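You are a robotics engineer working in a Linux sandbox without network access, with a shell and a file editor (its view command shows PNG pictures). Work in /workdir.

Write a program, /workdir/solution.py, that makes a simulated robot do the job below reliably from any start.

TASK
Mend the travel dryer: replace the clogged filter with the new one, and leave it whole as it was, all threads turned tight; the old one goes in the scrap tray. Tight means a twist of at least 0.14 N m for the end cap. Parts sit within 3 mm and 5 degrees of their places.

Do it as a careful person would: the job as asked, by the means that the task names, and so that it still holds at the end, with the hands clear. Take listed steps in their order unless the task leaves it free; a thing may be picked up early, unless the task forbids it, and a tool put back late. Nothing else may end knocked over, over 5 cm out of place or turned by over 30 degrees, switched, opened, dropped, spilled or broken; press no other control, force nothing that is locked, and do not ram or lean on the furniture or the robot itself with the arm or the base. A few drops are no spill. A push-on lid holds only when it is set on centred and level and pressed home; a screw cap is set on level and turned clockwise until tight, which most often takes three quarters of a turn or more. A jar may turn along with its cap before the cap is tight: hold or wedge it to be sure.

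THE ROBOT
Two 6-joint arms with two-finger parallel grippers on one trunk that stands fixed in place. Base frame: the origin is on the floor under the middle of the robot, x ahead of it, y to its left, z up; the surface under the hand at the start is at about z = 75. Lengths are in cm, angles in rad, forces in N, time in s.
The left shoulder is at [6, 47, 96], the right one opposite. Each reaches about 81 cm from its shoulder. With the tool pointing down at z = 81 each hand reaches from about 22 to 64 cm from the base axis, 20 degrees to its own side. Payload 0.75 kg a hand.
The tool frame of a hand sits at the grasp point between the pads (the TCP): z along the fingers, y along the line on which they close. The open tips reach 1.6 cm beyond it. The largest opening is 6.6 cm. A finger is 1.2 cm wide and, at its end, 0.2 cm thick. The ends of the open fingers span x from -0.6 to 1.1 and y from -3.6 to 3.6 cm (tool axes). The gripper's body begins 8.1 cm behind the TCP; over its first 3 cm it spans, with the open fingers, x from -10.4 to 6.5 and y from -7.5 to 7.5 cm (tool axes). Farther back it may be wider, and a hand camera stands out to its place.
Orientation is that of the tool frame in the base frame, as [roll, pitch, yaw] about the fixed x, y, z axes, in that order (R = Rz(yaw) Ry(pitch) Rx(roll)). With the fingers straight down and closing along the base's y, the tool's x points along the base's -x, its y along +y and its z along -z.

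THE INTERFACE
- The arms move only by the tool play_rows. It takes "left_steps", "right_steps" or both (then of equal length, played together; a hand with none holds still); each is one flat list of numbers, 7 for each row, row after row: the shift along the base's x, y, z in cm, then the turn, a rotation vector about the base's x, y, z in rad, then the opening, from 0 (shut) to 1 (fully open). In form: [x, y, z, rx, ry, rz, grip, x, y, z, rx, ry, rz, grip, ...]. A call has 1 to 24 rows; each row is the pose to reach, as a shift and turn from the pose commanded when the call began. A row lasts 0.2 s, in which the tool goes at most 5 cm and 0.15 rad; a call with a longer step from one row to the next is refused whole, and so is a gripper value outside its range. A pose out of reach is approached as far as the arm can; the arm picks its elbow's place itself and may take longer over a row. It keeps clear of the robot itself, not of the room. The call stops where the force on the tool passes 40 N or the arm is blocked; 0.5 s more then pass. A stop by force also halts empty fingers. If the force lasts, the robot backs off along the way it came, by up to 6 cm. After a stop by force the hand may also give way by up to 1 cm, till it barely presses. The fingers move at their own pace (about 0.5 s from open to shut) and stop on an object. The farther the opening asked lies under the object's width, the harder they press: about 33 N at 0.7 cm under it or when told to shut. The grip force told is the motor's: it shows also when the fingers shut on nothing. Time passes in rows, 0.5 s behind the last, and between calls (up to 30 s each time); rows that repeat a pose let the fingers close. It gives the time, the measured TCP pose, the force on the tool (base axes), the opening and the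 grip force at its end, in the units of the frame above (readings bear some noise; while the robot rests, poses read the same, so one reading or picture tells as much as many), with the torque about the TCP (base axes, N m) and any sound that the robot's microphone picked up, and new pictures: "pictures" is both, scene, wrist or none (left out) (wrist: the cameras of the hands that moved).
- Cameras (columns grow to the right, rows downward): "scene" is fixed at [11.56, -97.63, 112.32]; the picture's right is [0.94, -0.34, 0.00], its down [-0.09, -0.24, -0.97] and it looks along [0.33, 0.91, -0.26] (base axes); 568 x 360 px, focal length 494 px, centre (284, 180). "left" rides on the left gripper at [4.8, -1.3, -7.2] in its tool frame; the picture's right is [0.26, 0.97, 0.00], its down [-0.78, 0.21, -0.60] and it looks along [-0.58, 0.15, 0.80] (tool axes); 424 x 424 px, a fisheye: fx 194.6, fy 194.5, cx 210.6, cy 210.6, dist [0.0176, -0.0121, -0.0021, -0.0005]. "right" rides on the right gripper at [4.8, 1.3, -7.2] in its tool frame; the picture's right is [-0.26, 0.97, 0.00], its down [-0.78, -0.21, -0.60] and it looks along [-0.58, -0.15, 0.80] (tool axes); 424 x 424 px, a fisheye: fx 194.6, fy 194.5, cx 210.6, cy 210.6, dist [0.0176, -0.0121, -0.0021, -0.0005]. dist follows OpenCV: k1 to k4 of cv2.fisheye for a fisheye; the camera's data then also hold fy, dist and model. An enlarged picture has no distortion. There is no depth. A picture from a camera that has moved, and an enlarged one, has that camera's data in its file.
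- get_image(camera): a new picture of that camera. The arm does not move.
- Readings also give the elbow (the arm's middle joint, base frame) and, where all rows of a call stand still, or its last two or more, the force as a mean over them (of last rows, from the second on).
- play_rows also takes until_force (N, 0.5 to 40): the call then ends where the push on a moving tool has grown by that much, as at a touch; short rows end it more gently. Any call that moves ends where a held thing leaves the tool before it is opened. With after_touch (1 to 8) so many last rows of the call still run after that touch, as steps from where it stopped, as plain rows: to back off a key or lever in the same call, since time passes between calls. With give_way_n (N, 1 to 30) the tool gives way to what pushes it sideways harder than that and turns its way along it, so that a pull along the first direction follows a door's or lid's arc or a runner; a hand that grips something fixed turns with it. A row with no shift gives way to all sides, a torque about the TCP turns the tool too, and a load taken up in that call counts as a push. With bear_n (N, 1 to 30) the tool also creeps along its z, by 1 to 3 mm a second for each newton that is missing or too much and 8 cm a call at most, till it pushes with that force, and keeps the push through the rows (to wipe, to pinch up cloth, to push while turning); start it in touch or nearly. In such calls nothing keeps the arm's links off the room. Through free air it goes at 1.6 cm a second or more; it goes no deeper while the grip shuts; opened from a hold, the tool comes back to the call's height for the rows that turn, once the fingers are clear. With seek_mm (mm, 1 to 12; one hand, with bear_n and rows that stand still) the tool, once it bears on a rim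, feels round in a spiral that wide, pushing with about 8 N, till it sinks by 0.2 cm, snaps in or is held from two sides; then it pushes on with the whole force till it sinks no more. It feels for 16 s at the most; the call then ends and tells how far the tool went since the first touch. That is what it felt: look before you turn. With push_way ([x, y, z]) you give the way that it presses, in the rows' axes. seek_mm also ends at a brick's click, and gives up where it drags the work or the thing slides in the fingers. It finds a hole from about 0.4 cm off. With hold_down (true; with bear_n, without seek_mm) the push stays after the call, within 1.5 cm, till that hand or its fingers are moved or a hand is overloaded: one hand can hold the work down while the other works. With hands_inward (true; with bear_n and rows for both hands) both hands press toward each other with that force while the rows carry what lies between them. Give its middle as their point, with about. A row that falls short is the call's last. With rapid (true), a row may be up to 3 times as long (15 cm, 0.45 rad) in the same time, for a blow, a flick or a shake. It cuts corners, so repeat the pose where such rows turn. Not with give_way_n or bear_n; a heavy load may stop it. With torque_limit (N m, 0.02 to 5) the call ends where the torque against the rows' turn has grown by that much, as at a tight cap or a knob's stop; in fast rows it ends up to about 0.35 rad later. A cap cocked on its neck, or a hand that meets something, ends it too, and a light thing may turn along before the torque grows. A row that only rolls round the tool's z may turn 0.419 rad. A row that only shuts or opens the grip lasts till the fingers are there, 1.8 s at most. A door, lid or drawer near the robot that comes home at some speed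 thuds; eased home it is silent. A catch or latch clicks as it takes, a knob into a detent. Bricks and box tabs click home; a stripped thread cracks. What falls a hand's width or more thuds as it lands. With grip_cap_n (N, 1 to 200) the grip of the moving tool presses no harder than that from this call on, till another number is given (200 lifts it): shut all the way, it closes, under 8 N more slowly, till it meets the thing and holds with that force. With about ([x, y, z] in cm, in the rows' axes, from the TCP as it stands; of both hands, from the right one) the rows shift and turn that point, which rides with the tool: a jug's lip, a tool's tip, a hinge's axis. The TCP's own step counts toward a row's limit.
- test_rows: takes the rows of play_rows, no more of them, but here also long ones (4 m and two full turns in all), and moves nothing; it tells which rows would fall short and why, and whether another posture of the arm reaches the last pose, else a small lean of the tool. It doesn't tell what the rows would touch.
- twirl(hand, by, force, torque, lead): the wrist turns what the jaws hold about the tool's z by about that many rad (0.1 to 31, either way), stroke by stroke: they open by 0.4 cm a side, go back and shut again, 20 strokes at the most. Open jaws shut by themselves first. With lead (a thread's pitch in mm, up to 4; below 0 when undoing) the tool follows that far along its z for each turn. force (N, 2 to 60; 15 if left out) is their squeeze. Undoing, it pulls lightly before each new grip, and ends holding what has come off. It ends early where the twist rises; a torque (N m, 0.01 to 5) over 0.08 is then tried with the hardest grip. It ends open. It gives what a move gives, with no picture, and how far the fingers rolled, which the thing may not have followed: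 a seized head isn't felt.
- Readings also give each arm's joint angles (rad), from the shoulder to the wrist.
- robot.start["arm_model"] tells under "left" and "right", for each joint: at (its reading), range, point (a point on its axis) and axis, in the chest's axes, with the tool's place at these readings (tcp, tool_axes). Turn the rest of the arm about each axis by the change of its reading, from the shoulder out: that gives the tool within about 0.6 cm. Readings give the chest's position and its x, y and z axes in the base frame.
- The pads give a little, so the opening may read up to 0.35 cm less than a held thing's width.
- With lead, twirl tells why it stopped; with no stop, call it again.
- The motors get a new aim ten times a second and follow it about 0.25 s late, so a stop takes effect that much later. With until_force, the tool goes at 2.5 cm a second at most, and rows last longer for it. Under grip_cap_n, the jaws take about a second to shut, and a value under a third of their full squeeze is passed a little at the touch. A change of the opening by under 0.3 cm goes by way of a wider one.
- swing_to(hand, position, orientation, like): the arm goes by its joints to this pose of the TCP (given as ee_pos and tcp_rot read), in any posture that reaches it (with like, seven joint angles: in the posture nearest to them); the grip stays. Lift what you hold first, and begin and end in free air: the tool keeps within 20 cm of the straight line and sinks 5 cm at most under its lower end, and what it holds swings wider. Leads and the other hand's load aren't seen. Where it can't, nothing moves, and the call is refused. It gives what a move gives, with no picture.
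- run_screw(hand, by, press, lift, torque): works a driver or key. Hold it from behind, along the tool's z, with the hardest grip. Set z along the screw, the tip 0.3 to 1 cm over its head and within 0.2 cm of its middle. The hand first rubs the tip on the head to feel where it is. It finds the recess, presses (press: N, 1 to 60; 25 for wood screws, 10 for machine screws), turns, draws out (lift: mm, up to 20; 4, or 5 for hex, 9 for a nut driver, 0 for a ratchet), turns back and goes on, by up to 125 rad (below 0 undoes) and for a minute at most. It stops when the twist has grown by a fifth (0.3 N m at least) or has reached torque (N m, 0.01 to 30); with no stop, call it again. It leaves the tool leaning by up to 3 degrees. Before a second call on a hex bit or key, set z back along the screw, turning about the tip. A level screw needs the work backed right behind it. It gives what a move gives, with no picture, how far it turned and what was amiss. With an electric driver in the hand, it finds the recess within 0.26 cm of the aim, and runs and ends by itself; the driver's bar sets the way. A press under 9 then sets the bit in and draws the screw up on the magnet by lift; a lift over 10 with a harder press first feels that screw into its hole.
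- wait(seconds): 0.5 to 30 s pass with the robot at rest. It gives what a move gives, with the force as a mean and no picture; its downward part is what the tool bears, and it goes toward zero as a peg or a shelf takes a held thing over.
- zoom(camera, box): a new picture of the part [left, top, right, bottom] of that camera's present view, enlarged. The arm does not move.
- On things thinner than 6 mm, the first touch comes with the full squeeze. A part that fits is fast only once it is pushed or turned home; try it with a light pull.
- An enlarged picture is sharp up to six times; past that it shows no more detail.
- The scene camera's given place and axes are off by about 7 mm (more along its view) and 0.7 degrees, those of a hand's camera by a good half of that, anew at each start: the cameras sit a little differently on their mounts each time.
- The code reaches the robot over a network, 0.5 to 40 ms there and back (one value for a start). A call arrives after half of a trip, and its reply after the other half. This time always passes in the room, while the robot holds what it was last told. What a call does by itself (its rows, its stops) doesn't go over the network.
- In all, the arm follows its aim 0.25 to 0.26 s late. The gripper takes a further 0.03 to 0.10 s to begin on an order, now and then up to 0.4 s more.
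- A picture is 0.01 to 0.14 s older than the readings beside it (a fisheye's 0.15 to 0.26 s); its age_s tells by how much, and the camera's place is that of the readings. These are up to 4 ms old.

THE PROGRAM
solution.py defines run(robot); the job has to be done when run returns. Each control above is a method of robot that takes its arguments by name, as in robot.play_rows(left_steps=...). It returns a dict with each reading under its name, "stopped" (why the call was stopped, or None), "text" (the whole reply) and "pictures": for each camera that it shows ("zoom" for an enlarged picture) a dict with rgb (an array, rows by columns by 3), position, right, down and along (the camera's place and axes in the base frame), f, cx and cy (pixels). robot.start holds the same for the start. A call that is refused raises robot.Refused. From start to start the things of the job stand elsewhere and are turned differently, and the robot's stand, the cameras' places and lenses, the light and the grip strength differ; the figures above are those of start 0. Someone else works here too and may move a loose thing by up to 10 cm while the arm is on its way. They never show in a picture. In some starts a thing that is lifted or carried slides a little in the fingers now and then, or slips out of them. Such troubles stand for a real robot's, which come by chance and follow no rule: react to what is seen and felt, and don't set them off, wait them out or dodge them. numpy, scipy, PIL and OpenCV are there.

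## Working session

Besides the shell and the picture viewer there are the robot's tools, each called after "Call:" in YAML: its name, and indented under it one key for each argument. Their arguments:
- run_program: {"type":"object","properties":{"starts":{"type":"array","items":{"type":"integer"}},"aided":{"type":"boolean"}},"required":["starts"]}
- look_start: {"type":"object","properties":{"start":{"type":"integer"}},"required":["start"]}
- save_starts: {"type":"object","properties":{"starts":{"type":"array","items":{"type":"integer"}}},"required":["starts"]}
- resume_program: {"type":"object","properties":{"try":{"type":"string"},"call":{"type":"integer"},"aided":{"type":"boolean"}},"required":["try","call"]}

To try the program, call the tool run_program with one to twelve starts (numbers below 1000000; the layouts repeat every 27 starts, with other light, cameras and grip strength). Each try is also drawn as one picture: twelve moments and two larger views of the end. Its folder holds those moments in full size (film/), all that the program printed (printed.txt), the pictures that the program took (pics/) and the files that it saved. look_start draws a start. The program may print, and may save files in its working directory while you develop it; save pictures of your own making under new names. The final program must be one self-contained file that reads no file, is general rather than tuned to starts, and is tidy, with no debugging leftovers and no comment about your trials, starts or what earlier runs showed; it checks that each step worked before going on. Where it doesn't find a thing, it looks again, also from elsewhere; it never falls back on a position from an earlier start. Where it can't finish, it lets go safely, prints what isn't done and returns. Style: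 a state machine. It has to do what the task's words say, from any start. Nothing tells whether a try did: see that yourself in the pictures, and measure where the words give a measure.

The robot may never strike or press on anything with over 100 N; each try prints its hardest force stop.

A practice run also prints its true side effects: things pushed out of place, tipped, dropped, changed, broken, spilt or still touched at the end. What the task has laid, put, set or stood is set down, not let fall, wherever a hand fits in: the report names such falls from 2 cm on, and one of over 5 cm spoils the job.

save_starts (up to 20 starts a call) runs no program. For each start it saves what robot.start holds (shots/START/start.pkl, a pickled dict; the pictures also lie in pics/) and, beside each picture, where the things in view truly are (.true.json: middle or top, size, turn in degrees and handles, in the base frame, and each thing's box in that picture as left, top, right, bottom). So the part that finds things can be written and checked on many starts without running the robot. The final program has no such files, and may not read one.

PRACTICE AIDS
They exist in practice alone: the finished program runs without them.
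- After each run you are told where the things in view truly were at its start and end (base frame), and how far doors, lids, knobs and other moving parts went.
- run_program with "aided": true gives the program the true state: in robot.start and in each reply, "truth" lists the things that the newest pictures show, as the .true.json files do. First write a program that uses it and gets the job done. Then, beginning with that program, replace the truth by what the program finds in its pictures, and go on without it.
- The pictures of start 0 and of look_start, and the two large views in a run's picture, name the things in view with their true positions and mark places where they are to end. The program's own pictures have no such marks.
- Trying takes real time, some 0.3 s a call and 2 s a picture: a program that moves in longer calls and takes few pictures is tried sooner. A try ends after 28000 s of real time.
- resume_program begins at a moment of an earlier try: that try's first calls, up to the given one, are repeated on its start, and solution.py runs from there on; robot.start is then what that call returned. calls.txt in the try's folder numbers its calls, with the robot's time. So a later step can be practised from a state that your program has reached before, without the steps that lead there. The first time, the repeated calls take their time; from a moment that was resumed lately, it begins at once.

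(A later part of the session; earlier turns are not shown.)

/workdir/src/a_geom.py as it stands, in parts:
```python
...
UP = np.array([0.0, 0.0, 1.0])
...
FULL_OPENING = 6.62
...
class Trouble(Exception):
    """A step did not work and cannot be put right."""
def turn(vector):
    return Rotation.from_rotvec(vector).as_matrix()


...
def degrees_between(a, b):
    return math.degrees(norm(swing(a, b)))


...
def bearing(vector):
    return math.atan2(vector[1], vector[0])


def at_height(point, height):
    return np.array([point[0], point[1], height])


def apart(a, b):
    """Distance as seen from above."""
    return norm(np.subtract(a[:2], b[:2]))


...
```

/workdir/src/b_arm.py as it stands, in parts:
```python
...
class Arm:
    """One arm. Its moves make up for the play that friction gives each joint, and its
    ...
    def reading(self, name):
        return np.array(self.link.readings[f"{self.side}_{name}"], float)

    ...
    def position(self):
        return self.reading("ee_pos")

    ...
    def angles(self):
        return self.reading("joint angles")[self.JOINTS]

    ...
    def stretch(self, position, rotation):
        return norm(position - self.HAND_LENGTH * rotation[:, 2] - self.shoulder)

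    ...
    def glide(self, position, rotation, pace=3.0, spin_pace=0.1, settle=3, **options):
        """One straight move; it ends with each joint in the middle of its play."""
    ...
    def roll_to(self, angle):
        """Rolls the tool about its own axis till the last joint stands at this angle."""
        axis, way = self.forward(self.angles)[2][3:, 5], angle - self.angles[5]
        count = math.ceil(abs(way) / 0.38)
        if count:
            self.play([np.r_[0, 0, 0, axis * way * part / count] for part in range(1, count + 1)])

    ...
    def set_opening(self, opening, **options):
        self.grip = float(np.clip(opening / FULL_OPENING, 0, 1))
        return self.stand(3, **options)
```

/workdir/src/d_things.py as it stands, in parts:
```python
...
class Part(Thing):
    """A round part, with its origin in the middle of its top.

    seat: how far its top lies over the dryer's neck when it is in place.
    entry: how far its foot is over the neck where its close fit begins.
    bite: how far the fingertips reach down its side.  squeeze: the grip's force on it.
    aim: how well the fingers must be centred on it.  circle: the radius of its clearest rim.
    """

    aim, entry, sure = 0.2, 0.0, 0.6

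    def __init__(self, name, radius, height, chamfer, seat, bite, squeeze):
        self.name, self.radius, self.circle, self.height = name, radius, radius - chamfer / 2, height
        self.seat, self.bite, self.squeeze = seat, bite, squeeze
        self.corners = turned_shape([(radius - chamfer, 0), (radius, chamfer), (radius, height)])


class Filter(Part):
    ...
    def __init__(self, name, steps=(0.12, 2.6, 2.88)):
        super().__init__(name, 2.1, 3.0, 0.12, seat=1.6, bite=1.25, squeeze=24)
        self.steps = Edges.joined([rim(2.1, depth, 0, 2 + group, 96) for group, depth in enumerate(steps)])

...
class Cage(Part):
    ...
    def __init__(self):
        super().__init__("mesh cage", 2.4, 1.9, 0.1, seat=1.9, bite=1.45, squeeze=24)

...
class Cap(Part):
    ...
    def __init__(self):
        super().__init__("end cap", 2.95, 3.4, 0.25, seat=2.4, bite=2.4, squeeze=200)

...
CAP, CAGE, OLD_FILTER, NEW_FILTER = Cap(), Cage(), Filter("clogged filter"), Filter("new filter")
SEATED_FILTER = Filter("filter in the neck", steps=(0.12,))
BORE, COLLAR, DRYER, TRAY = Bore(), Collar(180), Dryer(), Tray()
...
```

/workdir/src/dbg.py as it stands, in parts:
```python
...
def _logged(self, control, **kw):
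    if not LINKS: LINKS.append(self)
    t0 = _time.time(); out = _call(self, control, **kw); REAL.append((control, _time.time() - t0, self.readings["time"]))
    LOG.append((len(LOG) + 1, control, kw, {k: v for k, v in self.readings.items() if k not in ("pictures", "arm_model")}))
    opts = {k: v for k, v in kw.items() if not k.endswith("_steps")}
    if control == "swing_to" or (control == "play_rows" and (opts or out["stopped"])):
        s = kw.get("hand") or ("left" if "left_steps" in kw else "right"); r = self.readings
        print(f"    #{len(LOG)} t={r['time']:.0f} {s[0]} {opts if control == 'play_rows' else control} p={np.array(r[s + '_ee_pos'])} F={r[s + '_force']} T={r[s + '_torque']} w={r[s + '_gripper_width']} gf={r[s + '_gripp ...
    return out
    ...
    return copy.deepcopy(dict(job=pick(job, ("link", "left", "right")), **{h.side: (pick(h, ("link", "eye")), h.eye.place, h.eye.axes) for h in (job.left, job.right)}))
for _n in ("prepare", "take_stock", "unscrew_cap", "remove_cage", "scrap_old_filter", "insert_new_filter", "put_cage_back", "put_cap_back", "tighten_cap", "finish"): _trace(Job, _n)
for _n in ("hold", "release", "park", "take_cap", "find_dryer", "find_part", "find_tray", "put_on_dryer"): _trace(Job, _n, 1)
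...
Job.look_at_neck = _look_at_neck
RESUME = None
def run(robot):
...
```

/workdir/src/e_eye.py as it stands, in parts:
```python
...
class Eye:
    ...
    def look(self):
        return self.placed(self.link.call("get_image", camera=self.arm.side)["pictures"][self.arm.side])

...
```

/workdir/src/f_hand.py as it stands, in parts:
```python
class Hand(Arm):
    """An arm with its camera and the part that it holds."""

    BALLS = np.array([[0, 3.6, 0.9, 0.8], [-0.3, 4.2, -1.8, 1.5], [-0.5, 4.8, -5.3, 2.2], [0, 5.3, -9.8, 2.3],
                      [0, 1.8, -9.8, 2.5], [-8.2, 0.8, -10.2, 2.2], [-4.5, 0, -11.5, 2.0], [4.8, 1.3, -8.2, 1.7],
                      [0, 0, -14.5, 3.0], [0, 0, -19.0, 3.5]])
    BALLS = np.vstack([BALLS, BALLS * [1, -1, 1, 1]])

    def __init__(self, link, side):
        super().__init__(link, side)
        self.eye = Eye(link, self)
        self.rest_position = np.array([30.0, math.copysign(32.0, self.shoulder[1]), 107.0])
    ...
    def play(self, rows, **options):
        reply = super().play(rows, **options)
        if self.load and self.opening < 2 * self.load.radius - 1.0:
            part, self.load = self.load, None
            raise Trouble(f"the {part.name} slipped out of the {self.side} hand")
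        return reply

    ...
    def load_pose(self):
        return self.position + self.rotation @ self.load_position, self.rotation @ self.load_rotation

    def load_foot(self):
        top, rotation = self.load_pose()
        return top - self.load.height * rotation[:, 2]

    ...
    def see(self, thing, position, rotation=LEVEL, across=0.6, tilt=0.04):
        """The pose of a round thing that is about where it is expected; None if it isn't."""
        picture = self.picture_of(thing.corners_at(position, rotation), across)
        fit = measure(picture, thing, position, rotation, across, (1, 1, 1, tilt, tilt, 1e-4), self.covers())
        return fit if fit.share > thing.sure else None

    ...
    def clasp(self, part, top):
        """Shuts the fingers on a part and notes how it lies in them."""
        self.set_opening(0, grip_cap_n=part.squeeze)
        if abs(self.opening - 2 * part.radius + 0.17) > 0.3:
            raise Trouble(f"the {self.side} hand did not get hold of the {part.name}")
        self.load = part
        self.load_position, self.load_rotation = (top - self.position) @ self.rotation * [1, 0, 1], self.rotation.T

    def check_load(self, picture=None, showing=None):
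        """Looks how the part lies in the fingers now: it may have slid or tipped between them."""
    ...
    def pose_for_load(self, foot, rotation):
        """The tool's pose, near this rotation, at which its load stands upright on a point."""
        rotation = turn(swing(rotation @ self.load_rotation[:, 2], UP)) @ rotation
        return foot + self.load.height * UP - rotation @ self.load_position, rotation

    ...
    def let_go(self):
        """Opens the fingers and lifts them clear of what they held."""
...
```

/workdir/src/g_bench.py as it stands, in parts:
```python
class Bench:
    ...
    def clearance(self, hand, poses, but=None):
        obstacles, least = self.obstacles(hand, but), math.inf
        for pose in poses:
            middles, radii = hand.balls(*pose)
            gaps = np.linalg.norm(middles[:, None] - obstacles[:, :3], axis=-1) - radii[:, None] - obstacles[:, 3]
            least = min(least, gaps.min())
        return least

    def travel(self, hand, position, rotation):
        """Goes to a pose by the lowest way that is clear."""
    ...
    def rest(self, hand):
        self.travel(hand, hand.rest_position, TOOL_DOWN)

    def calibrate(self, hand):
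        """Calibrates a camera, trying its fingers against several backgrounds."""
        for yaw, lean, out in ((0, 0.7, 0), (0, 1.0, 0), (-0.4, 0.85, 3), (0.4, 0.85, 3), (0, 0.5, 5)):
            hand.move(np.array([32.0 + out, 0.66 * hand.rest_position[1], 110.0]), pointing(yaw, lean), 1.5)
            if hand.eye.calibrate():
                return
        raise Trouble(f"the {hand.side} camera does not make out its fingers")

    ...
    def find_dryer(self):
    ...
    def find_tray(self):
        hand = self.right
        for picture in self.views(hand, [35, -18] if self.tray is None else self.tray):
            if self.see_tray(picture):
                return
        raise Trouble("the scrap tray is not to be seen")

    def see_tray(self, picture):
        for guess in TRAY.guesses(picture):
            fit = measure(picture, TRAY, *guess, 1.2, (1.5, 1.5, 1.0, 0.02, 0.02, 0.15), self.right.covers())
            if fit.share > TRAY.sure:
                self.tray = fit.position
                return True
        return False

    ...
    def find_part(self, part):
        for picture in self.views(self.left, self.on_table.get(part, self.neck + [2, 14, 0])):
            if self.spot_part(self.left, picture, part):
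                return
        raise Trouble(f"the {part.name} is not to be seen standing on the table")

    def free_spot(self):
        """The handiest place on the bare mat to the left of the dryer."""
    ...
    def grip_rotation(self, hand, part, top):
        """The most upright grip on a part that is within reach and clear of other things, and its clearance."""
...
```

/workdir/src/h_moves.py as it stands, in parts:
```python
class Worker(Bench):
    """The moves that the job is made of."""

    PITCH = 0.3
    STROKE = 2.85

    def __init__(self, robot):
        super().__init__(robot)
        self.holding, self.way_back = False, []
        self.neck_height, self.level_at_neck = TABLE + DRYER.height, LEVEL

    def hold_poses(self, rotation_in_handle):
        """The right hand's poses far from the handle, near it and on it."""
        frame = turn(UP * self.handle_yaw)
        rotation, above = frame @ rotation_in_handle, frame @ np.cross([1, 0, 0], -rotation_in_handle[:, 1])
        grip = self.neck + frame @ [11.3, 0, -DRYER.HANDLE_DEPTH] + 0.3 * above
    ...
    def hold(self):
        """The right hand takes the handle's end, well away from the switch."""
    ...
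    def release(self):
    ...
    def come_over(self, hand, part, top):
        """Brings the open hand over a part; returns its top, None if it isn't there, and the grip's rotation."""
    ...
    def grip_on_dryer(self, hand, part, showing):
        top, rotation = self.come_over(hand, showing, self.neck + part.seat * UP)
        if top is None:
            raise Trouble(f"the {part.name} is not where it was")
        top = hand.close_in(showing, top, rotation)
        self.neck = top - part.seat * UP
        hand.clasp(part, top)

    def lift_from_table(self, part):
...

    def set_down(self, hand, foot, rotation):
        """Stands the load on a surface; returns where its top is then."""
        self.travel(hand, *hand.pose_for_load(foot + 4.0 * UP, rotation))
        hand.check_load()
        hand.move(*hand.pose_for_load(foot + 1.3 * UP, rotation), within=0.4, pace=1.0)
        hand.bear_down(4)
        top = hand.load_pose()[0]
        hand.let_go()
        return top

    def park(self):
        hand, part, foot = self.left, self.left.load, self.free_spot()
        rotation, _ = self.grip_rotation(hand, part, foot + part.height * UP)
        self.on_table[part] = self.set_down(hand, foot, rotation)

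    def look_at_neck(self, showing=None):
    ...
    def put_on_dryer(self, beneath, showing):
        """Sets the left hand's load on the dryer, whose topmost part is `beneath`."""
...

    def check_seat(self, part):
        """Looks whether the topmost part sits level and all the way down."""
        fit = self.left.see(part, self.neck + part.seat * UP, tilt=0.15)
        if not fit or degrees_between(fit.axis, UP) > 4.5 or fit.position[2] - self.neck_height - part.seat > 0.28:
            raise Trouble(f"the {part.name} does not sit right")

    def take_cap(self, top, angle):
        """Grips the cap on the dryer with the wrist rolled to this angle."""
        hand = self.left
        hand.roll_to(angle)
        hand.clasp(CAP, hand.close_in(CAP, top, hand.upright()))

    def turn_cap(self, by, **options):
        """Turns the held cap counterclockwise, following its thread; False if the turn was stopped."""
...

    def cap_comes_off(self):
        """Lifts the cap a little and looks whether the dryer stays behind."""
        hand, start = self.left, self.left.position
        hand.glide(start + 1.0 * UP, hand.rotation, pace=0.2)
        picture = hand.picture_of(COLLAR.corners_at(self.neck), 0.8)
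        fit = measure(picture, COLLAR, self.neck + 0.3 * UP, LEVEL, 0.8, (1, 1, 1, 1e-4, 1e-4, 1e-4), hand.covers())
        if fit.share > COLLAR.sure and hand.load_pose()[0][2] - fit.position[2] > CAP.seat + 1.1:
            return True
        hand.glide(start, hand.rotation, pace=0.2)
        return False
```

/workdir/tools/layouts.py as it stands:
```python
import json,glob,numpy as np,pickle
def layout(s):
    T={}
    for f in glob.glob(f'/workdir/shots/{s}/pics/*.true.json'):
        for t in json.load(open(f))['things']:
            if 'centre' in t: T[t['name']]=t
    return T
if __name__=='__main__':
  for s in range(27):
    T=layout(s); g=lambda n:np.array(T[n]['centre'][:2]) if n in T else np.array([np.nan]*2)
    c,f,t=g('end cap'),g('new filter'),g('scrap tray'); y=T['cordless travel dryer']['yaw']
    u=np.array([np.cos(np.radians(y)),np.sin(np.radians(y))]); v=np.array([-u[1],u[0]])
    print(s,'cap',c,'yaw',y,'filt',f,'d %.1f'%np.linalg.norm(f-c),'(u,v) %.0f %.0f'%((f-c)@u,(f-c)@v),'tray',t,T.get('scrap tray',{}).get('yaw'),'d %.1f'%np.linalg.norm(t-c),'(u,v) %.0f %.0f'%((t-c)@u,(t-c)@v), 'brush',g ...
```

```bash
cd /workdir; python3 - <<'E'
import re
def sub(path, old, new):
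    s=open(path).read(); assert s.count(old)==1,(path,old,s.count(old)); open(path,'w').write(s.replace(old,new))
D='src/d_things.py'
sub(D,"""    bite: how far the fingertips reach down its side.  squeeze: the grip's force on it.
""","""    bite: how far the fingertips reach down its side.
""")
sub(D,"def __init__(self, name, radius, height, chamfer, seat, bite, squeeze):","def __init__(self, name, radius, height, chamfer, seat, bite):")
sub(D,"self.seat, self.bite, self.squeeze = seat, bite, squeeze","self.seat, self.bite = seat, bite")
sub(D,"bite=1.25, squeeze=24)","bite=1.25)"); sub(D,"bite=1.45, squeeze=24)","bite=1.45)"); sub(D,"bite=2.4, squeeze=200)","bite=2.4)")
F='src/f_hand.py'
sub(F,"grip_cap_n=part.squeeze","grip_cap_n=self.SQUEEZE")
sub(F,"    BALLS = np.array([[0, 3.6","    SQUEEZE = 24\n    BALLS = np.array([[0, 3.6")
H='src/h_moves.py'
sub(H,'''    def set_down(self, hand, foot, rotation):
        """Stands the load on a surface; returns where its top is then."""
        self.travel''','''    def set_down(self, hand, foot):
        """Stands the load on a surface; returns where its top is then."""
        rotation = self.setting_rotation(hand, foot)
        self.travel''')
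sub(H,'''        hand, part, foot = self.left, self.left.load, self.free_spot()
        rotation, _ = self.grip_rotation(hand, part, foot + part.height * UP)
        self.on_table[part] = self.set_down(hand, foot, rotation)
''','''        part = self.left.load
        self.on_table[part] = self.set_down(self.left, self.free_spot())
''')
sub(H,'''    def check_seat(self, part):
        """Looks whether the topmost part sits level and all the way down."""
        fit = self.left.see(part, self.neck + part.seat * UP, tilt=0.15)
        if not fit or degrees_between(fit.axis, UP) > 4.5 or fit.position[2] - self.neck_height - part.seat > 0.28:
            raise Trouble(f"the {part.name} does not sit right")
''','''    def sits_right(self, part):
        """Looks whether the topmost part sits level and all the way down."""
        fit = self.left.see(part, self.neck + part.seat * UP, tilt=0.15)
        return fit and degrees_between(fit.axis, UP) < 4.5 and fit.position[2] - self.neck_height - part.seat < 0.3

    def over_cap(self):
        """Holds the dryer and brings the left hand over its cap; returns the cap's top."""
        self.hold()
        top, _ = self.come_over(self.left, CAP, self.neck + CAP.seat * UP)
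        if top is None:
            raise Trouble("the end cap is not where it was")
        self.neck = at_height(top, self.neck_height)
        return top
''')
sub(H,'''    def cap_comes_off(self):''','''    def cap_is_tight(self):
        """Turns on by a few degrees and feels whether the cap stands a twist well over the one asked for."""
        for _ in range(3):
            self.left.play([np.r_[0, 0, 0, -0.03 * UP]] * 3)
            if self.left.reading("torque")[2] > self.TIGHT + self.WRIST_FRICTION:
                return True
        return False

    def cap_comes_off(self):''')
sub(H,"    STROKE = 2.85\n","    STROKE = 2.85\n    TIGHT = 0.14\n    WRIST_FRICTION = 0.2\n")
G='src/g_bench.py'
s=open(G).read()
s=s.rstrip('\n')+'''

    def setting_rotation(self, hand, foot):
        """The rotation for standing the load on a point that keeps the hand clear of other things."""
        choices = []
        for swivel in np.radians(np.arange(-84, 85, 12)):
            yaw = bearing(foot - hand.shoulder) + swivel
            rotation = turn(UP * (yaw - bearing(-hand.rotation[:, 0]))) @ hand.rotation
            poses = [hand.pose_for_load(foot + height * UP, rotation) for height in (0, 3, 6)]
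            beyond = max(0.0, hand.stretch(*poses[1]) - hand.WRIST_REACH)
            choices.append((min(3.0, self.clearance(hand, poses)) - beyond - 0.4 * abs(swivel), yaw, rotation))
        return max(choices)[2]


'''
open(G,'w').write(s)
E
cat > src/i_job.py <<'E'
class Job(Worker):
    """The state machine. Each state does one step, checks it, and names the next."""

    MOST_TROUBLES = 8

    def __init__(self, robot):
        super().__init__(robot)
        self.scrapped = False

    def prepare(self):
        self.calibrate(self.right)
        self.rest(self.right)
        self.calibrate(self.left)
        return self.take_stock

    def take_stock(self):
        """Looks how far the dryer is taken apart, and goes on from there."""
        self.find_dryer()
        if self.left.load:
            self.park()
        if self.right.load:
            return self.scrap_old_filter
        if not self.scrapped and NEW_FILTER not in self.on_table:
            self.find_part(NEW_FILTER)
        topmost = self.topmost()
        if topmost is None:
            raise Trouble("something lies askew on the dryer")
        if self.scrapped:
            return {BORE: self.insert_new_filter, SEATED_FILTER: self.put_cage_back,
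                    CAGE: self.put_cap_back, CAP: self.tighten_cap}[topmost]
        return {CAP: self.unscrew_cap, CAGE: self.remove_cage, SEATED_FILTER: self.remove_old_filter}[topmost]

    def unscrew_cap(self):
        hand, top = self.left, self.over_cap()
        for stroke in range(1, 7):
            self.take_cap(top, -self.STROKE)
            self.turn_cap(2 * self.STROKE)
            top = hand.load_pose()[0]
            if stroke >= 3 and self.cap_comes_off():
                hand.glide(hand.position + 3.5 * UP, hand.rotation, pace=0.5)
                hand.roll_to(0.9)
                self.park()
                return self.put_cap_back if self.scrapped else self.remove_cage
            hand.let_go()
        raise Trouble("the end cap does not come off")

    def remove_cage(self):
        hand = self.left
        self.hold()
        self.grip_on_dryer(hand, CAGE, CAGE)
        self.neck_height, self.level_at_neck = self.neck[2], hand.correction
        hand.glide(hand.position + 3.3 * UP, hand.rotation, pace=0.4)
        self.park()
        return self.remove_old_filter

    def remove_old_filter(self):
        hand = self.right
        self.rest(self.left)
        self.release()
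        self.find_tray()
        self.grip_on_dryer(hand, OLD_FILTER, SEATED_FILTER)
        hand.glide(hand.position + 3.3 * UP, hand.rotation, pace=0.4)
        hand.check_load()
        return self.scrap_old_filter

    def scrap_old_filter(self):
        hand = self.right
        self.travel(hand, *hand.pose_for_load(self.tray + 9.0 * UP, self.setting_rotation(hand, self.tray)))
        if not self.see_tray(hand.eye.look()):
            self.find_tray()
        top = self.set_down(hand, self.tray)
        hand.see(OLD_FILTER, top)
        self.scrapped = True
        self.rest(hand)
        return self.insert_new_filter

    def insert_new_filter(self):
        self.lift_from_table(NEW_FILTER)
        self.put_on_dryer(BORE, SEATED_FILTER)
        self.left.let_go()
        if not self.sits_right(SEATED_FILTER):
            raise Trouble("the new filter does not sit right")
        return self.put_cage_back

    def put_cage_back(self):
        self.lift_from_table(CAGE)
        self.put_on_dryer(SEATED_FILTER, CAGE)
        self.left.let_go()
        if not self.sits_right(CAGE):
            raise Trouble("the mesh cage does not sit right")
        return self.put_cap_back

    def put_cap_back(self):
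        self.lift_from_table(CAP)
        self.put_on_dryer(CAGE, CAP)
        return self.tighten_cap

    def tighten_cap(self):
        hand = self.left
        top = None if hand.load else self.over_cap()
        for _ in range(6):
            if not hand.load:
                self.take_cap(top, self.STROKE)
            stopped = not self.turn_cap(-hand.angles[5] - self.STROKE, torque_limit=self.TIGHT)
            tight, top = stopped and self.cap_is_tight(), hand.load_pose()[0]
            hand.let_go()
            if tight:
                hand.roll_to(0.9)
                return self.finish if self.sits_right(CAP) else self.unscrew_cap
        raise Trouble("the end cap does not get tight")

    def finish(self):
        self.rest(self.left)
        self.release()

    def recover(self):
        """Takes the hands away from the work; a part that is in its place on the dryer stays there."""
        for hand in (self.left, self.right):
            if hand is self.right and self.way_back:
                self.release()
            elif not hand.load:
                hand.set_opening(FULL_OPENING)
            elif apart(hand.load_foot(), self.neck) < 1.0 and hand.load_foot()[2] < self.neck[2] + hand.load.entry - 0.15:
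                hand.let_go()
            hand.glide(hand.position + 5.0 * UP, hand.rotation, pace=0.8)
            self.rest(hand)
        return self.take_stock

    def work(self):
        state, troubles = self.prepare, 0
        while state and troubles < self.MOST_TROUBLES:
            try:
                state = state()
            except Trouble as trouble:
                print("Trouble:", trouble)
                state, troubles = self.recover, troubles + 1


def run(robot):
    Job(robot).work()


E
python3 - <<'E'
s=open('/workdir/src/dbg.py').read()
s=s.replace('"remove_cage", "scrap_old_filter"','"remove_cage", "remove_old_filter", "recover", "scrap_old_filter"')
s=s.replace('''RESUME = None''','''Job.MOST_TROUBLES = 3
_play = Arm.play
def _played(self, rows, **o):
    out = _play(self, rows, **o)
    if len(rows) == 3 and rows[0][5] == -0.03: print("    twist", self.reading("torque"), self.angles[5])
    return out
Arm.play = _played
RESUME = None''')
s=s.replace('''if control == "swing_to" or (control == "play_rows" and (opts or out["stopped"])):''','''if control == "swing_to" or (control == "play_rows" and (opts or out["stopped"] or "sound" in out["text"] or "microphone" in out["text"])):''')
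open('/workdir/src/dbg.py','w').write(s)
E
tools/b.sh; python3 tools/layouts.py | cut -c1-130 | sed 's/brush.*//'
```

```text
0 cap [27.7  5.2] yaw -80.0 filt [37.6 24.1] d 21.3 (u,v) -17 13 tray [ 39.  -20.8] -61.0 d 28.3 (u,v) 28 7 
1 cap [31.5  2.5] yaw -128.0 filt [26.1 15.6] d 14.2 (u,v) -7 -12 tray [ 31.1 -22.4] -68.0 d 24.9 (u,v) 20 15 
2 cap [32.5  6.5] yaw -101.0 filt [40.5 24.9] d 20.1 (u,v) -20 4 tray [ 35.5 -21.3] -122.0 d 28.0 (u,v) 27 8 
3 cap [31.3  0.4] yaw -131.0 filt [37.1 15. ] d 15.7 (u,v) -15 -5 tray [ 31.5 -26.4] -114.0 d 26.8 (u,v) 20 18 
4 cap [31.6  8.1] yaw -66.0 filt [37.3 31.8] d 24.4 (u,v) -19 15 tray [ 47.2 -17. ] -77.0 d 29.6 (u,v) 29 4 
5 cap [29.9  9.5] yaw -39.0 filt [30.6 21.7] d 12.2 (u,v) -7 10 tray [ 30.5 -14.8] -75.0 d 24.3 (u,v) 16 -19 
6 cap [33.4 13.3] yaw -96.0 filt [38.8 30.1] d 17.6 (u,v) -17 4 tray [ 31.2 -14.6] -80.0 d 28.0 (u,v) 28 1 
7 cap [26.1 -1.7] yaw -74.0 filt [29.4  9.8] d 12.0 (u,v) -10 6 tray [ 31.3 -28.3] -118.0 d 27.1 (u,v) 27 -2 
8 cap [35.7  9. ] yaw -96.0 filt [31.2 22.5] d 14.2 (u,v) -13 -6 tray [ 43.1 -17.6] -104.0 d 27.6 (u,v) 26 10 
9 cap [36.5 13.1] yaw -145.0 filt [36.3 34.1] d 21.0 (u,v) -12 -17 tray [nan nan] None d nan (u,v) nan nan 
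10 cap [29.  11.9] yaw -107.0 filt [32.3 32.4] d 20.8 (u,v) -21 -3 tray [ 30.5 -16. ] -85.0 d 27.9 (u,v) 26 10 
11 cap [24.9  5.4] yaw -84.0 filt [38.4  3.2] d 13.7 (u,v) 4 13 tray [ 27.  -20.1] -108.0 d 25.6 (u,v) 26 -1 
12 cap [27.   9.6] yaw -90.0 filt [30.2 23.1] d 13.9 (u,v) -14 3 tray [ 31.  -22.8] -127.0 d 32.6 (u,v) 32 4 
13 cap [30.  15.3] yaw -123.0 filt [28.5 37. ] d 21.8 (u,v) -17 -13 tray [nan nan] None d nan (u,v) nan nan 
14 cap [25.  10.4] yaw -85.0 filt [36.7 -1.4] d 16.6 (u,v) 13 11 tray [ 38.2 -15.4] -86.0 d 29.0 (u,v) 27 11 
15 cap [26.  3.] yaw -60.0 filt [26.9 21. ] d 18.0 (u,v) -15 10 tray [ 29.3 -26.8] -64.0 d 30.0 (u,v) 27 -12 
16 cap [36.1 12.8] yaw -80.0 filt [41.3 30.9] d 18.8 (u,v) -17 8 tray [ 37.2 -11.5] -103.0 d 24.3 (u,v) 24 -3 
17 cap [28.3 18.2] yaw -70.0 filt [27.  35.1] d 16.9 (u,v) -16 5 tray [nan nan] None d nan (u,v) nan nan 
18 cap [31.1  7.6] yaw -88.0 filt [28.1 21. ] d 13.7 (u,v) -13 -3 tray [ 31.6 -19.6] -112.0 d 27.2 (u,v) 27 -0 
19 cap [36.6 11.7] yaw -93.0 filt [41.4 24.6] d 13.8 (u,v) -13 4 tray [ 41.1 -17.7] -61.0 d 29.7 (u,v) 29 6 
20 cap [30.9 15.6] yaw -77.0 filt [30.1 30.8] d 15.2 (u,v) -15 3 tray [ 34.5 -12.1] -109.0 d 27.9 (u,v) 28 -3 
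21 cap [31.8  7.6] yaw -116.0 filt [27.1 21.3] d 14.5 (u,v) -10 -10 tray [ 27.2 -17.5] -57.0 d 25.5 (u,v) 25 7 
22 cap [36.2 10.3] yaw -104.0 filt [40.2 25.7] d 15.9 (u,v) -16 0 tray [ 35.9 -14. ] -66.0 d 24.3 (u,v) 24 6 
23 cap [32.8 12.1] yaw -79.0 filt [36.6 29.1] d 17.4 (u,v) -16 7 tray [ 40.3 -22.3] -103.0 d 35.2 (u,v) 35 1 
24 cap [25.8 13.4] yaw -104.0 filt [31.1 28.7] d 16.2 (u,v) -16 1 tray [ 34.7 -16.1] -79.0 d 30.8 (u,v) 26 16 
25 cap [32.3 13.3] yaw -86.0 filt [31.  28.5] d 15.3 (u,v) -15 -0 tray [ 35.3 -14. ] -65.0 d 27.5 (u,v) 27 1 
26 cap [30.  16.1] yaw -55.0 filt [41.6 40. ] d 26.6 (u,v) -13 23 tray [ 33.9 -10.6] -110.0 d 27.0 (u,v) 24 -12 
```

Call:
run_program:
  starts: [5,9,14,17]
  aided: true

```text
start 5: the program ran to its end; ended at 513 s after 259 calls; force stops 0; side effects: hd body is still touched; hd cap is still touched; picture: runs/023_start5/film.png
truly, at the start (base frame, cm): cordless travel dryer middle [32.9, 7.0, 83.4], turned -39.0 degrees; new filter middle [30.6, 21.7, 76.5], turned -97.0 degrees; end cap middle [29.9, 9.5, 92.5], turned -39.0 degrees; scrap tray top [30.5, -14.8, 75.4], turned -75.0 degrees; scrap tray middle [30.5, -14.8, 76.4], turned -75.0 degrees; old toothbrush middle [56.0, 6.5, 75.8], turned -10.0 degrees; brush-cleaning rake middle [55.1, 13.0, 75.7], turned 10.0 degrees
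truly, at the end (base frame, cm): cordless travel dryer middle [32.9, 7.6, 83.4], turned -36.0 degrees; mesh cage middle [29.8, 9.7, 92.8], turned -54.0 degrees; end cap middle [34.3, 10.0, 99.5], turned 120.0 degrees; clogged filter middle [30.4, -14.1, 76.9], turned -54.0 degrees; scrap tray top [30.5, -14.8, 75.4], turned -75.0 degrees; old toothbrush middle [56.0, 6.5, 75.8], turned -10.0 degrees; brush-cleaning rake middle [55.1, 13.0, 75.7], turned 10.0 degrees; scrap tray middle [30.5, -14.8, 76.4], turned -75.0 degrees; lilac hairbrush middle [60.6, 21.0, 76.4], turned 3.0 degrees; sponge middle [55.0, 30.0, 76.6]; dryer leaflet middle [71.5, -18.5, 88.3], turned -90.0 degrees; plastic cup middle [70.5, 30.0, 80.0], turned -90.0 degrees
truly, parts that move: centre table drawer slides from 0 (shut) to 344 (open) mm: 0 at the start, 0 to 0 on the way, 0 at the end; top left table drawer slides from 0 (shut) to 344 (open) mm: 0 at the start, 0 to 0 on the way, 0 at the end; spray bottle trigger turns from 0 (shut) to 20 (open) degrees: -0 at the start, -0 to -0 on the way, -0 at the end
-0.08 -0.  ] tilt=[-0.  0.] share=1.00 true [32.9, 7.6, 83.4] y-35 t0
    off [-0.22  0.26  2.57] [ 0.  -0.3] F [-1.4  1.7 -1.9]
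  #236 see mesh cage: [30.84 10.3  95.65] d=[ 0.    0.   -0.01] tilt=[-0.   0.2] share=0.91 true [29.6, 9.5, 95.0] y-54 t2
    load True [ 0.13 -0.    0.32] [-0.   0.1] 4.64
  #236 see dryer's neck: [30.89 10.44 91.67] d=[ 0.03  0.05 -0.  ] tilt=[-0.  0.] share=1.00 true [32.9, 7.6, 83.4] y-35 t0
    off [-0.05 -0.15  2.08] [-0.   0.2] F [-0.4  0.5  0.2]
  #238 see mesh cage: [30.82 10.41 95.62] d=[ 0. -0. -0.] tilt=[ 0.  -0.1] share=0.93 true [29.6, 9.7, 95.0] y-54 t2
    load True [ 0.13 -0.    0.33] [-0.   0.1] 4.64
  #238 see dryer's neck: [30.88 10.44 91.67] d=[-0.01 -0.   -0.  ] tilt=[-0.  0.] share=1.00 true [32.9, 7.6, 83.4] y-35 t0
    off [-0.07 -0.02  2.05] [ 0.  -0.1] F [-0.8 -0.1 -0.2]
  #240 see mesh cage: [30.83 10.49 94.23] d=[-0.   -0.    0.01] tilt=[-0.1 -0. ] share=0.87 true [29.6, 9.7, 93.6] y-54 t2
    load True [ 0.13 -0.    0.32] [-0.1  0.1] 4.64
  #240 see dryer's neck: [30.92 10.47 91.67] d=[0.03 0.04 0.  ] tilt=[0. 0.] share=0.98 true [32.9, 7.6, 83.4] y-35 t0
    off [-0.08  0.02  0.67] [-0.1 -0. ] F [ 1.2 -0.9  0.1]
    #241 t=487 l {'bear_n': 5, 'push_way': [0, 0, -1]} p=[31.07 10.4  93.75] F=[-0.3, -0.1, 6.3] T=[-0.25, 0.01, -0.03] w=4.64 gf=22.0 j6=1.037 
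  #244 see mesh cage: [30.92 10.38 93.36] d=[ 0.01 -0.09 -0.2 ] tilt=[1.  1.8] share=0.81 true [29.7, 9.6, 92.8] y-54 t0
put_cap_back #244 t=490
  #248 see end cap: [35.41 33.44 78.17] d=[ 0.26  0.09 -0.22] tilt=[3.5 2.5] share=0.90 true [35.2, 33.1, 76.7] y123 t0
    lean left [-5.  -1.3 -0.2] [35.81 33.72 78.17]
  #250 see end cap: [35.61 33.62 78.19] d=[-0.19 -0.11  0.02] tilt=[0.3 0.7] share=0.82 true [35.2, 33.1, 76.7] y123 t0
  #252 see end cap: [35.55 33.59 78.2 ] d=[-0.08 -0.04  0.01] tilt=[0.4 0.6] share=0.84 true [35.2, 33.1, 76.7] y123 t0
  #254 see end cap: [35.58 33.56 78.18] d=[ 0.03 -0.03 -0.01] tilt=[0.3 0.6] share=0.83 true [35.2, 33.1, 76.7] y123 t0
    #255 t=506 l {'grip_cap_n': 24} p=[35.54 33.7  77.55] F=[0.6, 0.2, -0.1] T=[-0.04, 0.08, -0.04] w=5.78 gf=19.6 j6=0.536 
put_on_dryer #256 t=508 mesh cage end cap
hold #256 t=508
  #259 see mesh cage: [30.6  10.19 93.88] d=[ 0.03 -0.05  0.31] tilt=[-3.4 -5.9] share=0.57 true [29.8, 9.7, 92.8] y-54 t0
  #259 see mesh cage: [30.46 12.41 95.7 ] d=[ 0.11 -0.32  2.14] tilt=[-0.5 -1.1] share=0.27 true [29.8, 9.7, 92.8] y-54 t0
Trouble: the mesh cage is not where it was
cpu 117 calls 259

start 9: the program ran to its end; ended at 496 s after 265 calls; force stops 0; side effects: none; picture: runs/023_start9/film.png
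truly, at the start (base frame, cm): cordless travel dryer middle [33.3, 10.9, 83.4], turned -145.0 degrees; new filter middle [36.3, 34.1, 76.5], turned -113.0 degrees; end cap middle [36.5, 13.1, 92.5], turned -145.0 degrees; scrap tray top [46.0, -10.0, 75.4], turned -68.0 degrees; mint hairbrush middle [67.6, -44.8, 76.4], turned 6.0 degrees; pink hairbrush middle [67.9, -56.8, 76.4], turned -5.0 degrees; top right table drawer middle [40.6, -54.4, 61.9], slid to 0.0 (shut 0.0, open 34.4); sponge middle [55.0, 30.0, 76.6]; long hair tangle middle [72.4, -56.7, 78.2]; round hair tangle middle [75.6, -43.8, 78.2]; brush-cleaning rake middle [55.1, 13.0, 75.7], turned 10.0 degrees
truly, at the end (base frame, cm): cordless travel dryer middle [32.8, 11.0, 83.4], turned -143.0 degrees; new filter middle [35.9, 13.3, 91.9], turned -113.0 degrees; mesh cage middle [35.9, 13.2, 92.7], turned 180.0 degrees; end cap middle [35.9, 13.3, 92.5], turned 9.0 degrees; clogged filter middle [46.9, -9.7, 76.9], turned -168.0 degrees; scrap tray top [46.0, -10.0, 75.4], turned -68.0 degrees; sponge middle [55.0, 30.0, 76.6]; scrap tray middle [46.0, -10.0, 76.4], turned -68.0 degrees; brush-cleaning rake middle [55.1, 13.0, 75.7], turned 10.0 degrees; hair dryer plug middle [57.8, 52.5, 79.1], turned -90.0 degrees
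truly, parts that move: top right table drawer slides from 0 (shut) to 344 (open) mm: 0 at the start, 0 to 0 on the way, 0 at the end; spray bottle trigger turns from 0 (shut) to 20 (open) degrees: -0 at the start, -0 to -0 on the way, -0 at the end; top left table drawer slides from 0 (shut) to 344 (open) mm: 0 at the start, 0 to 0 on the way, 0 at the end; centre table drawer slides from 0 (shut) to 344 (open) mm: 0 at the start, 0 to 0 on the way, 0 at the end; middle left table drawer slides from 0 (shut) to 344 (open) mm: 0 at the start, 0 to 0 on the way, 0 at the end
 l {'torque_limit': 0.14} p=[36.37 13.46 93.71] F=[-4.5, 4.1, 5.1] T=[-0.04, -0.02, 0.01] w=5.74 gf=20.2 j6=-2.854 
take_cap #229 t=418
  #232 see end cap: [36.31 13.54 94.38] d=[-0.    0.04 -0.07] tilt=[0.4 0.3] share=0.90 true [36.4, 13.2, 92.9] y160 t0
  #234 see end cap: [36.32 13.56 94.42] d=[-0.    0.01  0.04] tilt=[0.1 0. ] share=0.90 true [36.4, 13.2, 92.9] y160 t0
  #236 see end cap: [36.31 13.55 94.42] d=[-0.01 -0.01  0.  ] tilt=[0.2 0.1] share=0.90 true [36.4, 13.2, 92.9] y160 t0
  #238 see end cap: [36.29 13.6  94.43] d=[-0.03  0.04  0.  ] tilt=[ 0.3 -0. ] share=0.90 true [36.3, 13.2, 92.9] y160 t0
    #239 t=432 l {'grip_cap_n': 24} p=[36.24 13.66 93.61] F=[-3.3, 2.8, 0.9] T=[0.0, -0.18, 0.05] w=5.8 gf=20.8 j6=2.841 
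    #240 t=439 l {'torque_limit': 0.14} p=[36.3  13.75 93.61] F=[-6.2, 7.0, 0.2] T=[-0.09, -0.16, 0.07] w=5.8 gf=20.7 j6=1.401 
    #241 t=443 l {'torque_limit': 0.14} p=[36.22 13.55 93.62] F=[-1.1, 1.3, 0.4] T=[0.31, -0.06, 0.07] w=5.8 gf=20.7 j6=-0.019 
    #242 t=447 l {'torque_limit': 0.14} p=[36.09 13.42 93.57] F=[0.7, -1.8, 3.3] T=[0.25, 0.32, 0.12] w=5.8 gf=21.8 j6=-1.442 
    #243 t=451 l {'torque_limit': 0.14} p=[36.24 13.6  93.43] F=[-2.6, -0.6, 5.2] T=[0.35, -0.13, 0.03] w=5.76 gf=21.0 j6=-2.871 
take_cap #245 t=455
  #248 see end cap: [36.23 13.65 94.16] d=[-0.1   0.09 -0.08] tilt=[0.5 0.2] share=0.84 true [36.3, 13.3, 92.7] y-168 t0
  #250 see end cap: [36.27 13.66 94.16] d=[ 0.02 -0.   -0.  ] tilt=[0.1 0.1] share=0.82 true [36.3, 13.3, 92.7] y-168 t0
    #251 t=465 l {'grip_cap_n': 24} p=[36.27 13.66 93.65] F=[-2.0, 1.5, 1.2] T=[-0.07, -0.17, 0.07] w=5.78 gf=20.9 j6=2.861 
    #252 t=469 l {'torque_limit': 0.14} p=[36.27 13.76 93.63] F=[-0.4, 2.9, 0.9] T=[-0.27, -0.43, 0.0] w=5.78 gf=21.0 j6=1.426 
    #253 t=476 l {'torque_limit': 0.14} p=[36.12 13.6  93.6 ] F=[-0.6, 1.2, 1.0] T=[0.31, -0.09, 0.17] w=5.74 gf=20.2 j6=-0.005 
    #254 t=478 l {'torque_limit': 0.14} p=[36.12 13.55 93.6 ] F=[-2.4, 3.8, -0.7] T=[-0.22, -0.2, -0.3] w=5.72 gf=19.6 j6=-0.421 stopped in row 5 (left hand): the torque grew by the amount asked; the commanded pose is now the measured one
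    twist [-0.1  -0.31  0.34] -0.422
    twist [ 0.28 -0.13  0.63] -0.442
  #260 see end cap: [36.17 13.59 93.98] d=[-0.34  0.18 -0.03] tilt=[-0.4 -0.2] share=0.90 true [36.0, 13.4, 92.5] y9 t0
finish #260 t=485
release #261 t=488
    #265 t=496 r swing_to p=[ 29.84 -32.05 105.96] F=[-0.4, 0.9, -4.3] T=[0.0, -0.11, -0.1] w=6.58 gf=0.1 j6=0.539 
cpu 71 calls 265

start 14: the program ran to its end; ended at 721 s after 358 calls; force stops 0; side effects: none; picture: runs/023_start14/film.png
truly, at the start (base frame, cm): cordless travel dryer middle [25.3, 6.5, 83.4], turned -85.0 degrees; new filter middle [36.7, -1.4, 76.5], turned -111.0 degrees; end cap middle [25.0, 10.4, 92.5], turned -85.0 degrees; scrap tray top [38.2, -15.4, 75.4], turned -86.0 degrees; scrap tray middle [38.2, -15.4, 76.4], turned -86.0 degrees; sponge middle [50.0, 25.0, 76.6]; old toothbrush middle [51.0, 1.5, 75.8], turned -10.0 degrees; brush-cleaning rake middle [50.1, 8.0, 75.7], turned 10.0 degrees; spray bottle trigger middle [65.3, 49.5, 97.5], turned to -0.0 degrees (shut 0.0, open 20.0); hair dryer plug middle [52.8, 47.5, 79.1], turned -90.0 degrees; lilac hairbrush middle [55.6, 16.0, 76.4], turned 3.0 degrees; plastic cup middle [65.5, 25.0, 80.0], turned -90.0 degrees
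truly, at the end (base frame, cm): cordless travel dryer middle [24.7, 6.9, 83.4], turned -83.0 degrees; mesh cage middle [24.1, 10.7, 92.7], turned 143.0 degrees; end cap middle [24.2, 10.7, 92.5], turned 44.0 degrees; clogged filter middle [38.6, -15.1, 76.9], turned -112.0 degrees; scrap tray top [38.2, -15.4, 75.4], turned -86.0 degrees; scrap tray middle [38.2, -15.4, 76.4], turned -86.0 degrees; sponge middle [50.0, 25.0, 76.6]; hair dryer plug middle [52.8, 47.5, 79.1], turned -90.0 degrees; dryer leaflet middle [66.5, -23.5, 88.3], turned -90.0 degrees; brush-cleaning rake middle [50.1, 8.0, 75.7], turned 10.0 degrees; lilac hairbrush middle [55.6, 16.0, 76.4], turned 3.0 degrees
truly, parts that move: spray bottle trigger turns from 0 (shut) to 20 (open) degrees: -0 at the start, -0 to -0 on the way, -0 at the end
f=25.9 j6=-1.557 
    #321 t=638 l {'torque_limit': 0.14} p=[24.75 10.69 93.82] F=[-2.0, 1.1, 3.9] T=[0.23, 0.0, -0.09] w=5.77 gf=26.1 j6=-2.866 
take_cap #323 t=643
  #326 see end cap: [24.82 10.71 94.61] d=[0.02 0.06 0.01] tilt=[0.6 0.3] share=0.90 true [25.0, 10.6, 92.9] y176 t0
  #328 see end cap: [24.87 10.66 94.67] d=[ 0.03 -0.06  0.06] tilt=[0.  0.2] share=0.90 true [25.0, 10.6, 92.9] y176 t0
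  #330 see end cap: [24.83 10.7  94.65] d=[-0.04  0.03 -0.02] tilt=[0.1 0.1] share=0.90 true [25.0, 10.6, 92.9] y176 t0
    #331 t=655 l {'grip_cap_n': 24} p=[24.84 10.68 93.95] F=[2.2, -4.7, 3.5] T=[0.17, 0.08, 0.04] w=5.75 gf=26.0 j6=2.85 
    #332 t=660 l {'torque_limit': 0.14} p=[24.81 10.71 93.92] F=[-1.8, 2.6, 0.1] T=[-0.46, -0.34, 0.04] w=5.75 gf=25.5 j6=1.407 
    #333 t=667 l {'torque_limit': 0.14} p=[24.75 10.65 93.87] F=[-3.1, 2.5, 0.4] T=[-0.05, -0.33, 0.07] w=5.74 gf=25.4 j6=-0.01 
    #334 t=672 l {'torque_limit': 0.14} p=[24.74 10.67 93.86] F=[-1.4, -0.4, 0.3] T=[0.03, -0.23, 0.1] w=5.73 gf=25.3 j6=-1.438 
    #335 t=676 l {'torque_limit': 0.14} p=[24.79 10.77 93.78] F=[-4.6, 5.6, 1.7] T=[-0.03, -0.23, -0.03] w=5.73 gf=25.2 j6=-2.868 
take_cap #337 t=680
  #340 see end cap: [24.78 10.8  94.39] d=[-0.01  0.02 -0.09] tilt=[0.8 0.3] share=0.90 true [24.9, 10.7, 92.7] y-148 t1
  #342 see end cap: [24.81 10.7  94.42] d=[ 0.   -0.1   0.03] tilt=[0.1 0.4] share=0.90 true [24.9, 10.7, 92.7] y-148 t1
  #344 see end cap: [24.74 10.82 94.43] d=[-0.06  0.11  0.01] tilt=[ 0.3 -0.1] share=0.90 true [24.9, 10.7, 92.7] y-148 t1
    #345 t=693 l {'grip_cap_n': 24} p=[24.66 10.9  93.64] F=[-2.8, 5.0, 0.8] T=[-0.16, -0.09, -0.05] w=5.76 gf=25.9 j6=2.843 
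    #346 t=697 l {'torque_limit': 0.14} p=[24.56 10.85 93.68] F=[-3.8, 6.3, 0.2] T=[-0.41, -0.28, 0.11] w=5.76 gf=26.3 j6=1.398 
    #347 t=702 l {'torque_limit': 0.14} p=[24.52 10.73 93.61] F=[-1.6, 1.4, 1.0] T=[0.21, -0.12, 0.15] w=5.76 gf=25.9 j6=-0.016 
    #348 t=704 l {'torque_limit': 0.14} p=[24.57 10.8  93.62] F=[1.1, -1.6, 0.7] T=[-0.01, 0.06, -0.36] w=5.79 gf=26.3 j6=-0.178 stopped in row 3 (left hand): the torque grew by the amount asked; the commanded pose is now the measured one
    twist [-0.01 -0.09  0.36] -0.18
  #353 see end cap: [24.64 10.93 94.36] d=[-0.13  0.38  0.11] tilt=[0.7 0.5] share=0.82 true [24.6, 11.0, 92.6] y43 t1
finish #353 t=710
release #354 t=713
    #358 t=721 r swing_to p=[ 29.81 -31.93 106.01] F=[-1.1, 0.7, -3.9] T=[-0.03, -0.11, -0.05] w=6.58 gf=0.0 j6=0.576 
cpu 145 calls 358

start 17: the program ran to its end; ended at 305 s after 137 calls; force stops 0; side effects: none; picture: runs/023_start17/film.png
truly, at the start (base frame, cm): cordless travel dryer middle [29.7, 14.6, 83.4], turned -70.0 degrees; new filter middle [27.0, 35.1, 76.5], turned 88.0 degrees; end cap middle [28.3, 18.2, 92.5], turned -70.0 degrees; scrap tray top [32.1, -10.3, 75.4], turned -83.0 degrees; pink hairbrush middle [62.9, -51.8, 76.4], turned -5.0 degrees; mint hairbrush middle [62.6, -39.8, 76.4], turned 6.0 degrees; flat hair tangle middle [66.7, -39.5, 78.2]; long hair tangle middle [67.4, -51.7, 78.2]; sponge middle [50.0, 35.0, 76.6]; round hair tangle middle [70.6, -38.8, 78.2]; brush-cleaning rake middle [50.1, 18.0, 75.7], turned 10.0 degrees
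truly, at the end (base frame, cm): cordless travel dryer middle [29.1, 14.9, 83.4], turned -69.0 degrees; new filter middle [27.0, 35.1, 76.5], turned 88.0 degrees; mesh cage middle [32.9, 43.2, 75.9], turned -1.0 degrees; end cap middle [35.8, 34.3, 76.7], turned 57.0 degrees; clogged filter middle [27.7, 18.6, 91.9], turned -69.0 degrees; scrap tray top [32.1, -10.3, 75.4], turned -83.0 degrees; brush-cleaning rake middle [50.1, 18.0, 75.7], turned 10.0 degrees; old toothbrush middle [51.0, 11.5, 75.8], turned -10.0 degrees; sponge middle [50.0, 35.0, 76.6]; scrap tray middle [32.1, -10.3, 76.4], turned -83.0 degrees; lilac hairbrush middle [55.6, 26.0, 76.4], turned 3.0 degrees; hair dryer plug middle [52.8, 57.5, 79.1], turned -90.0 degrees
truly, parts that move: spray bottle trigger turns from 0 (shut) to 20 (open) degrees: -0 at the start, -0 to -0 on the way, -0 at the end; hair dryer switch slides from 0 (shut) to 24 (open) mm: -0 at the start, -0 to -0 on the way, -0 at the end
.12] tilt=[-0.7  1. ] share=0.17 yaw=124 true [29.1, 14.9, 83.4] y-69 t0
  #129 see dryer: [32.83  1.74 91.22] d=[-0.17 -1.26 -0.58] tilt=[-1.5  0.6] share=0.42 yaw=108 true [29.1, 14.9, 83.4] y-69 t0
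  #129 see dryer: [32.57  2.82 91.2 ] d=[ 0.38  0.07 -0.6 ] tilt=[-0.1  0.8] share=0.41 yaw=108 true [29.1, 14.9, 83.4] y-69 t0
  #129 see dryer: [35.08  3.07 91.47] d=[ 1.33 -0.31 -0.33] tilt=[0.2 0. ] share=0.15 yaw=122 true [29.1, 14.9, 83.4] y-69 t0
  #129 see dryer: [30.9   3.21 90.23] d=[-0.44  0.57 -1.57] tilt=[-0.9 -0.3] share=0.21 yaw=94 true [29.1, 14.9, 83.4] y-69 t0
  #129 see dryer: [36.06  4.47 93.22] d=[1.62 0.58 1.42] tilt=[-2.1 -0.6] share=0.16 yaw=131 true [29.1, 14.9, 83.4] y-69 t0
  #130 see dryer: [29.47 20.61 92.87] d=[-0.53  0.61  1.07] tilt=[-0.3  0.8] share=0.27 yaw=-84 true [29.1, 14.9, 83.4] y-69 t0
  #130 see dryer: [33.09 19.31 91.82] d=[ 2.24 -0.65  0.02] tilt=[ 0.5 -2.3] share=0.29 yaw=-98 true [29.1, 14.9, 83.4] y-69 t0
  #130 see dryer: [27.5  19.14 92.72] d=[-1.65 -0.76  0.92] tilt=[ 1.5 -3.1] share=0.75 yaw=-73 true [29.1, 14.9, 83.4] y-69 t0
  #130 see dryer: [32.62 20.4  91.58] d=[ 0.95  0.63 -0.22] tilt=[-0.7 -0.7] share=0.27 yaw=-108 true [29.1, 14.9, 83.4] y-69 t0
  #130 see dryer: [27.41 19.04 91.75] d=[-0.93 -0.62 -0.05] tilt=[ 0.8 -3.8] share=0.79 yaw=-73 true [29.1, 14.9, 83.4] y-69 t0
  #132 see end cap: [26.71 18.95 96.36] d=[-0.13 -0.44  2.16] tilt=[-2.1  7.6] share=0.11 true [35.8, 34.3, 76.7] y57 t0
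  #132 see end cap: [27.37 18.29 96.13] d=[-0.81 -0.02  1.93] tilt=[-1.6 -2.7] share=0.11 true [35.8, 34.3, 76.7] y57 t0
  #132 see mesh cage: [28.27 19.17 91.59] d=[ 0.68  0.28 -2.11] tilt=[0.1 2.5] share=0.66 true [32.9, 43.2, 75.9] y-1 t0
  #132 see filter in the neck: [27.98 19.07 93.13] d=[ 0.06  0.01 -0.27] tilt=[-0.2  0.8] share=0.72 true [27.0, 35.1, 76.5] y88 t0
remove_old_filter #132 t=292
release #133 t=298
find_tray #133 t=298
  #135 see scrap tray: [ 32.09 -12.19  75.17] d=[ 0.   -0.09 -0.23] tilt=[-0.1  0.3] share=0.91 true [32.1, -10.3, 76.4] y-83 t0
  #137 see filter in the neck: [27.15 16.7  92.54] d=[ 0.39  0.85 -0.86] tilt=[ -7.4 -12.3] share=0.64 true [27.0, 35.1, 76.5] y88 t0
  #137 see filter in the neck: [31.94 17.2  93.07] d=[ 0.66  0.38 -0.33] tilt=[3.3 2.7] share=0.49 true [27.0, 35.1, 76.5] y88 t0
  #137 see filter in the neck: [27.56 18.11 92.92] d=[ 0.46  0.78 -0.48] tilt=[4.5 1.3] share=0.57 true [27.0, 35.1, 76.5] y88 t0
Trouble: the clogged filter is not where it was
cpu 77 calls 137
```

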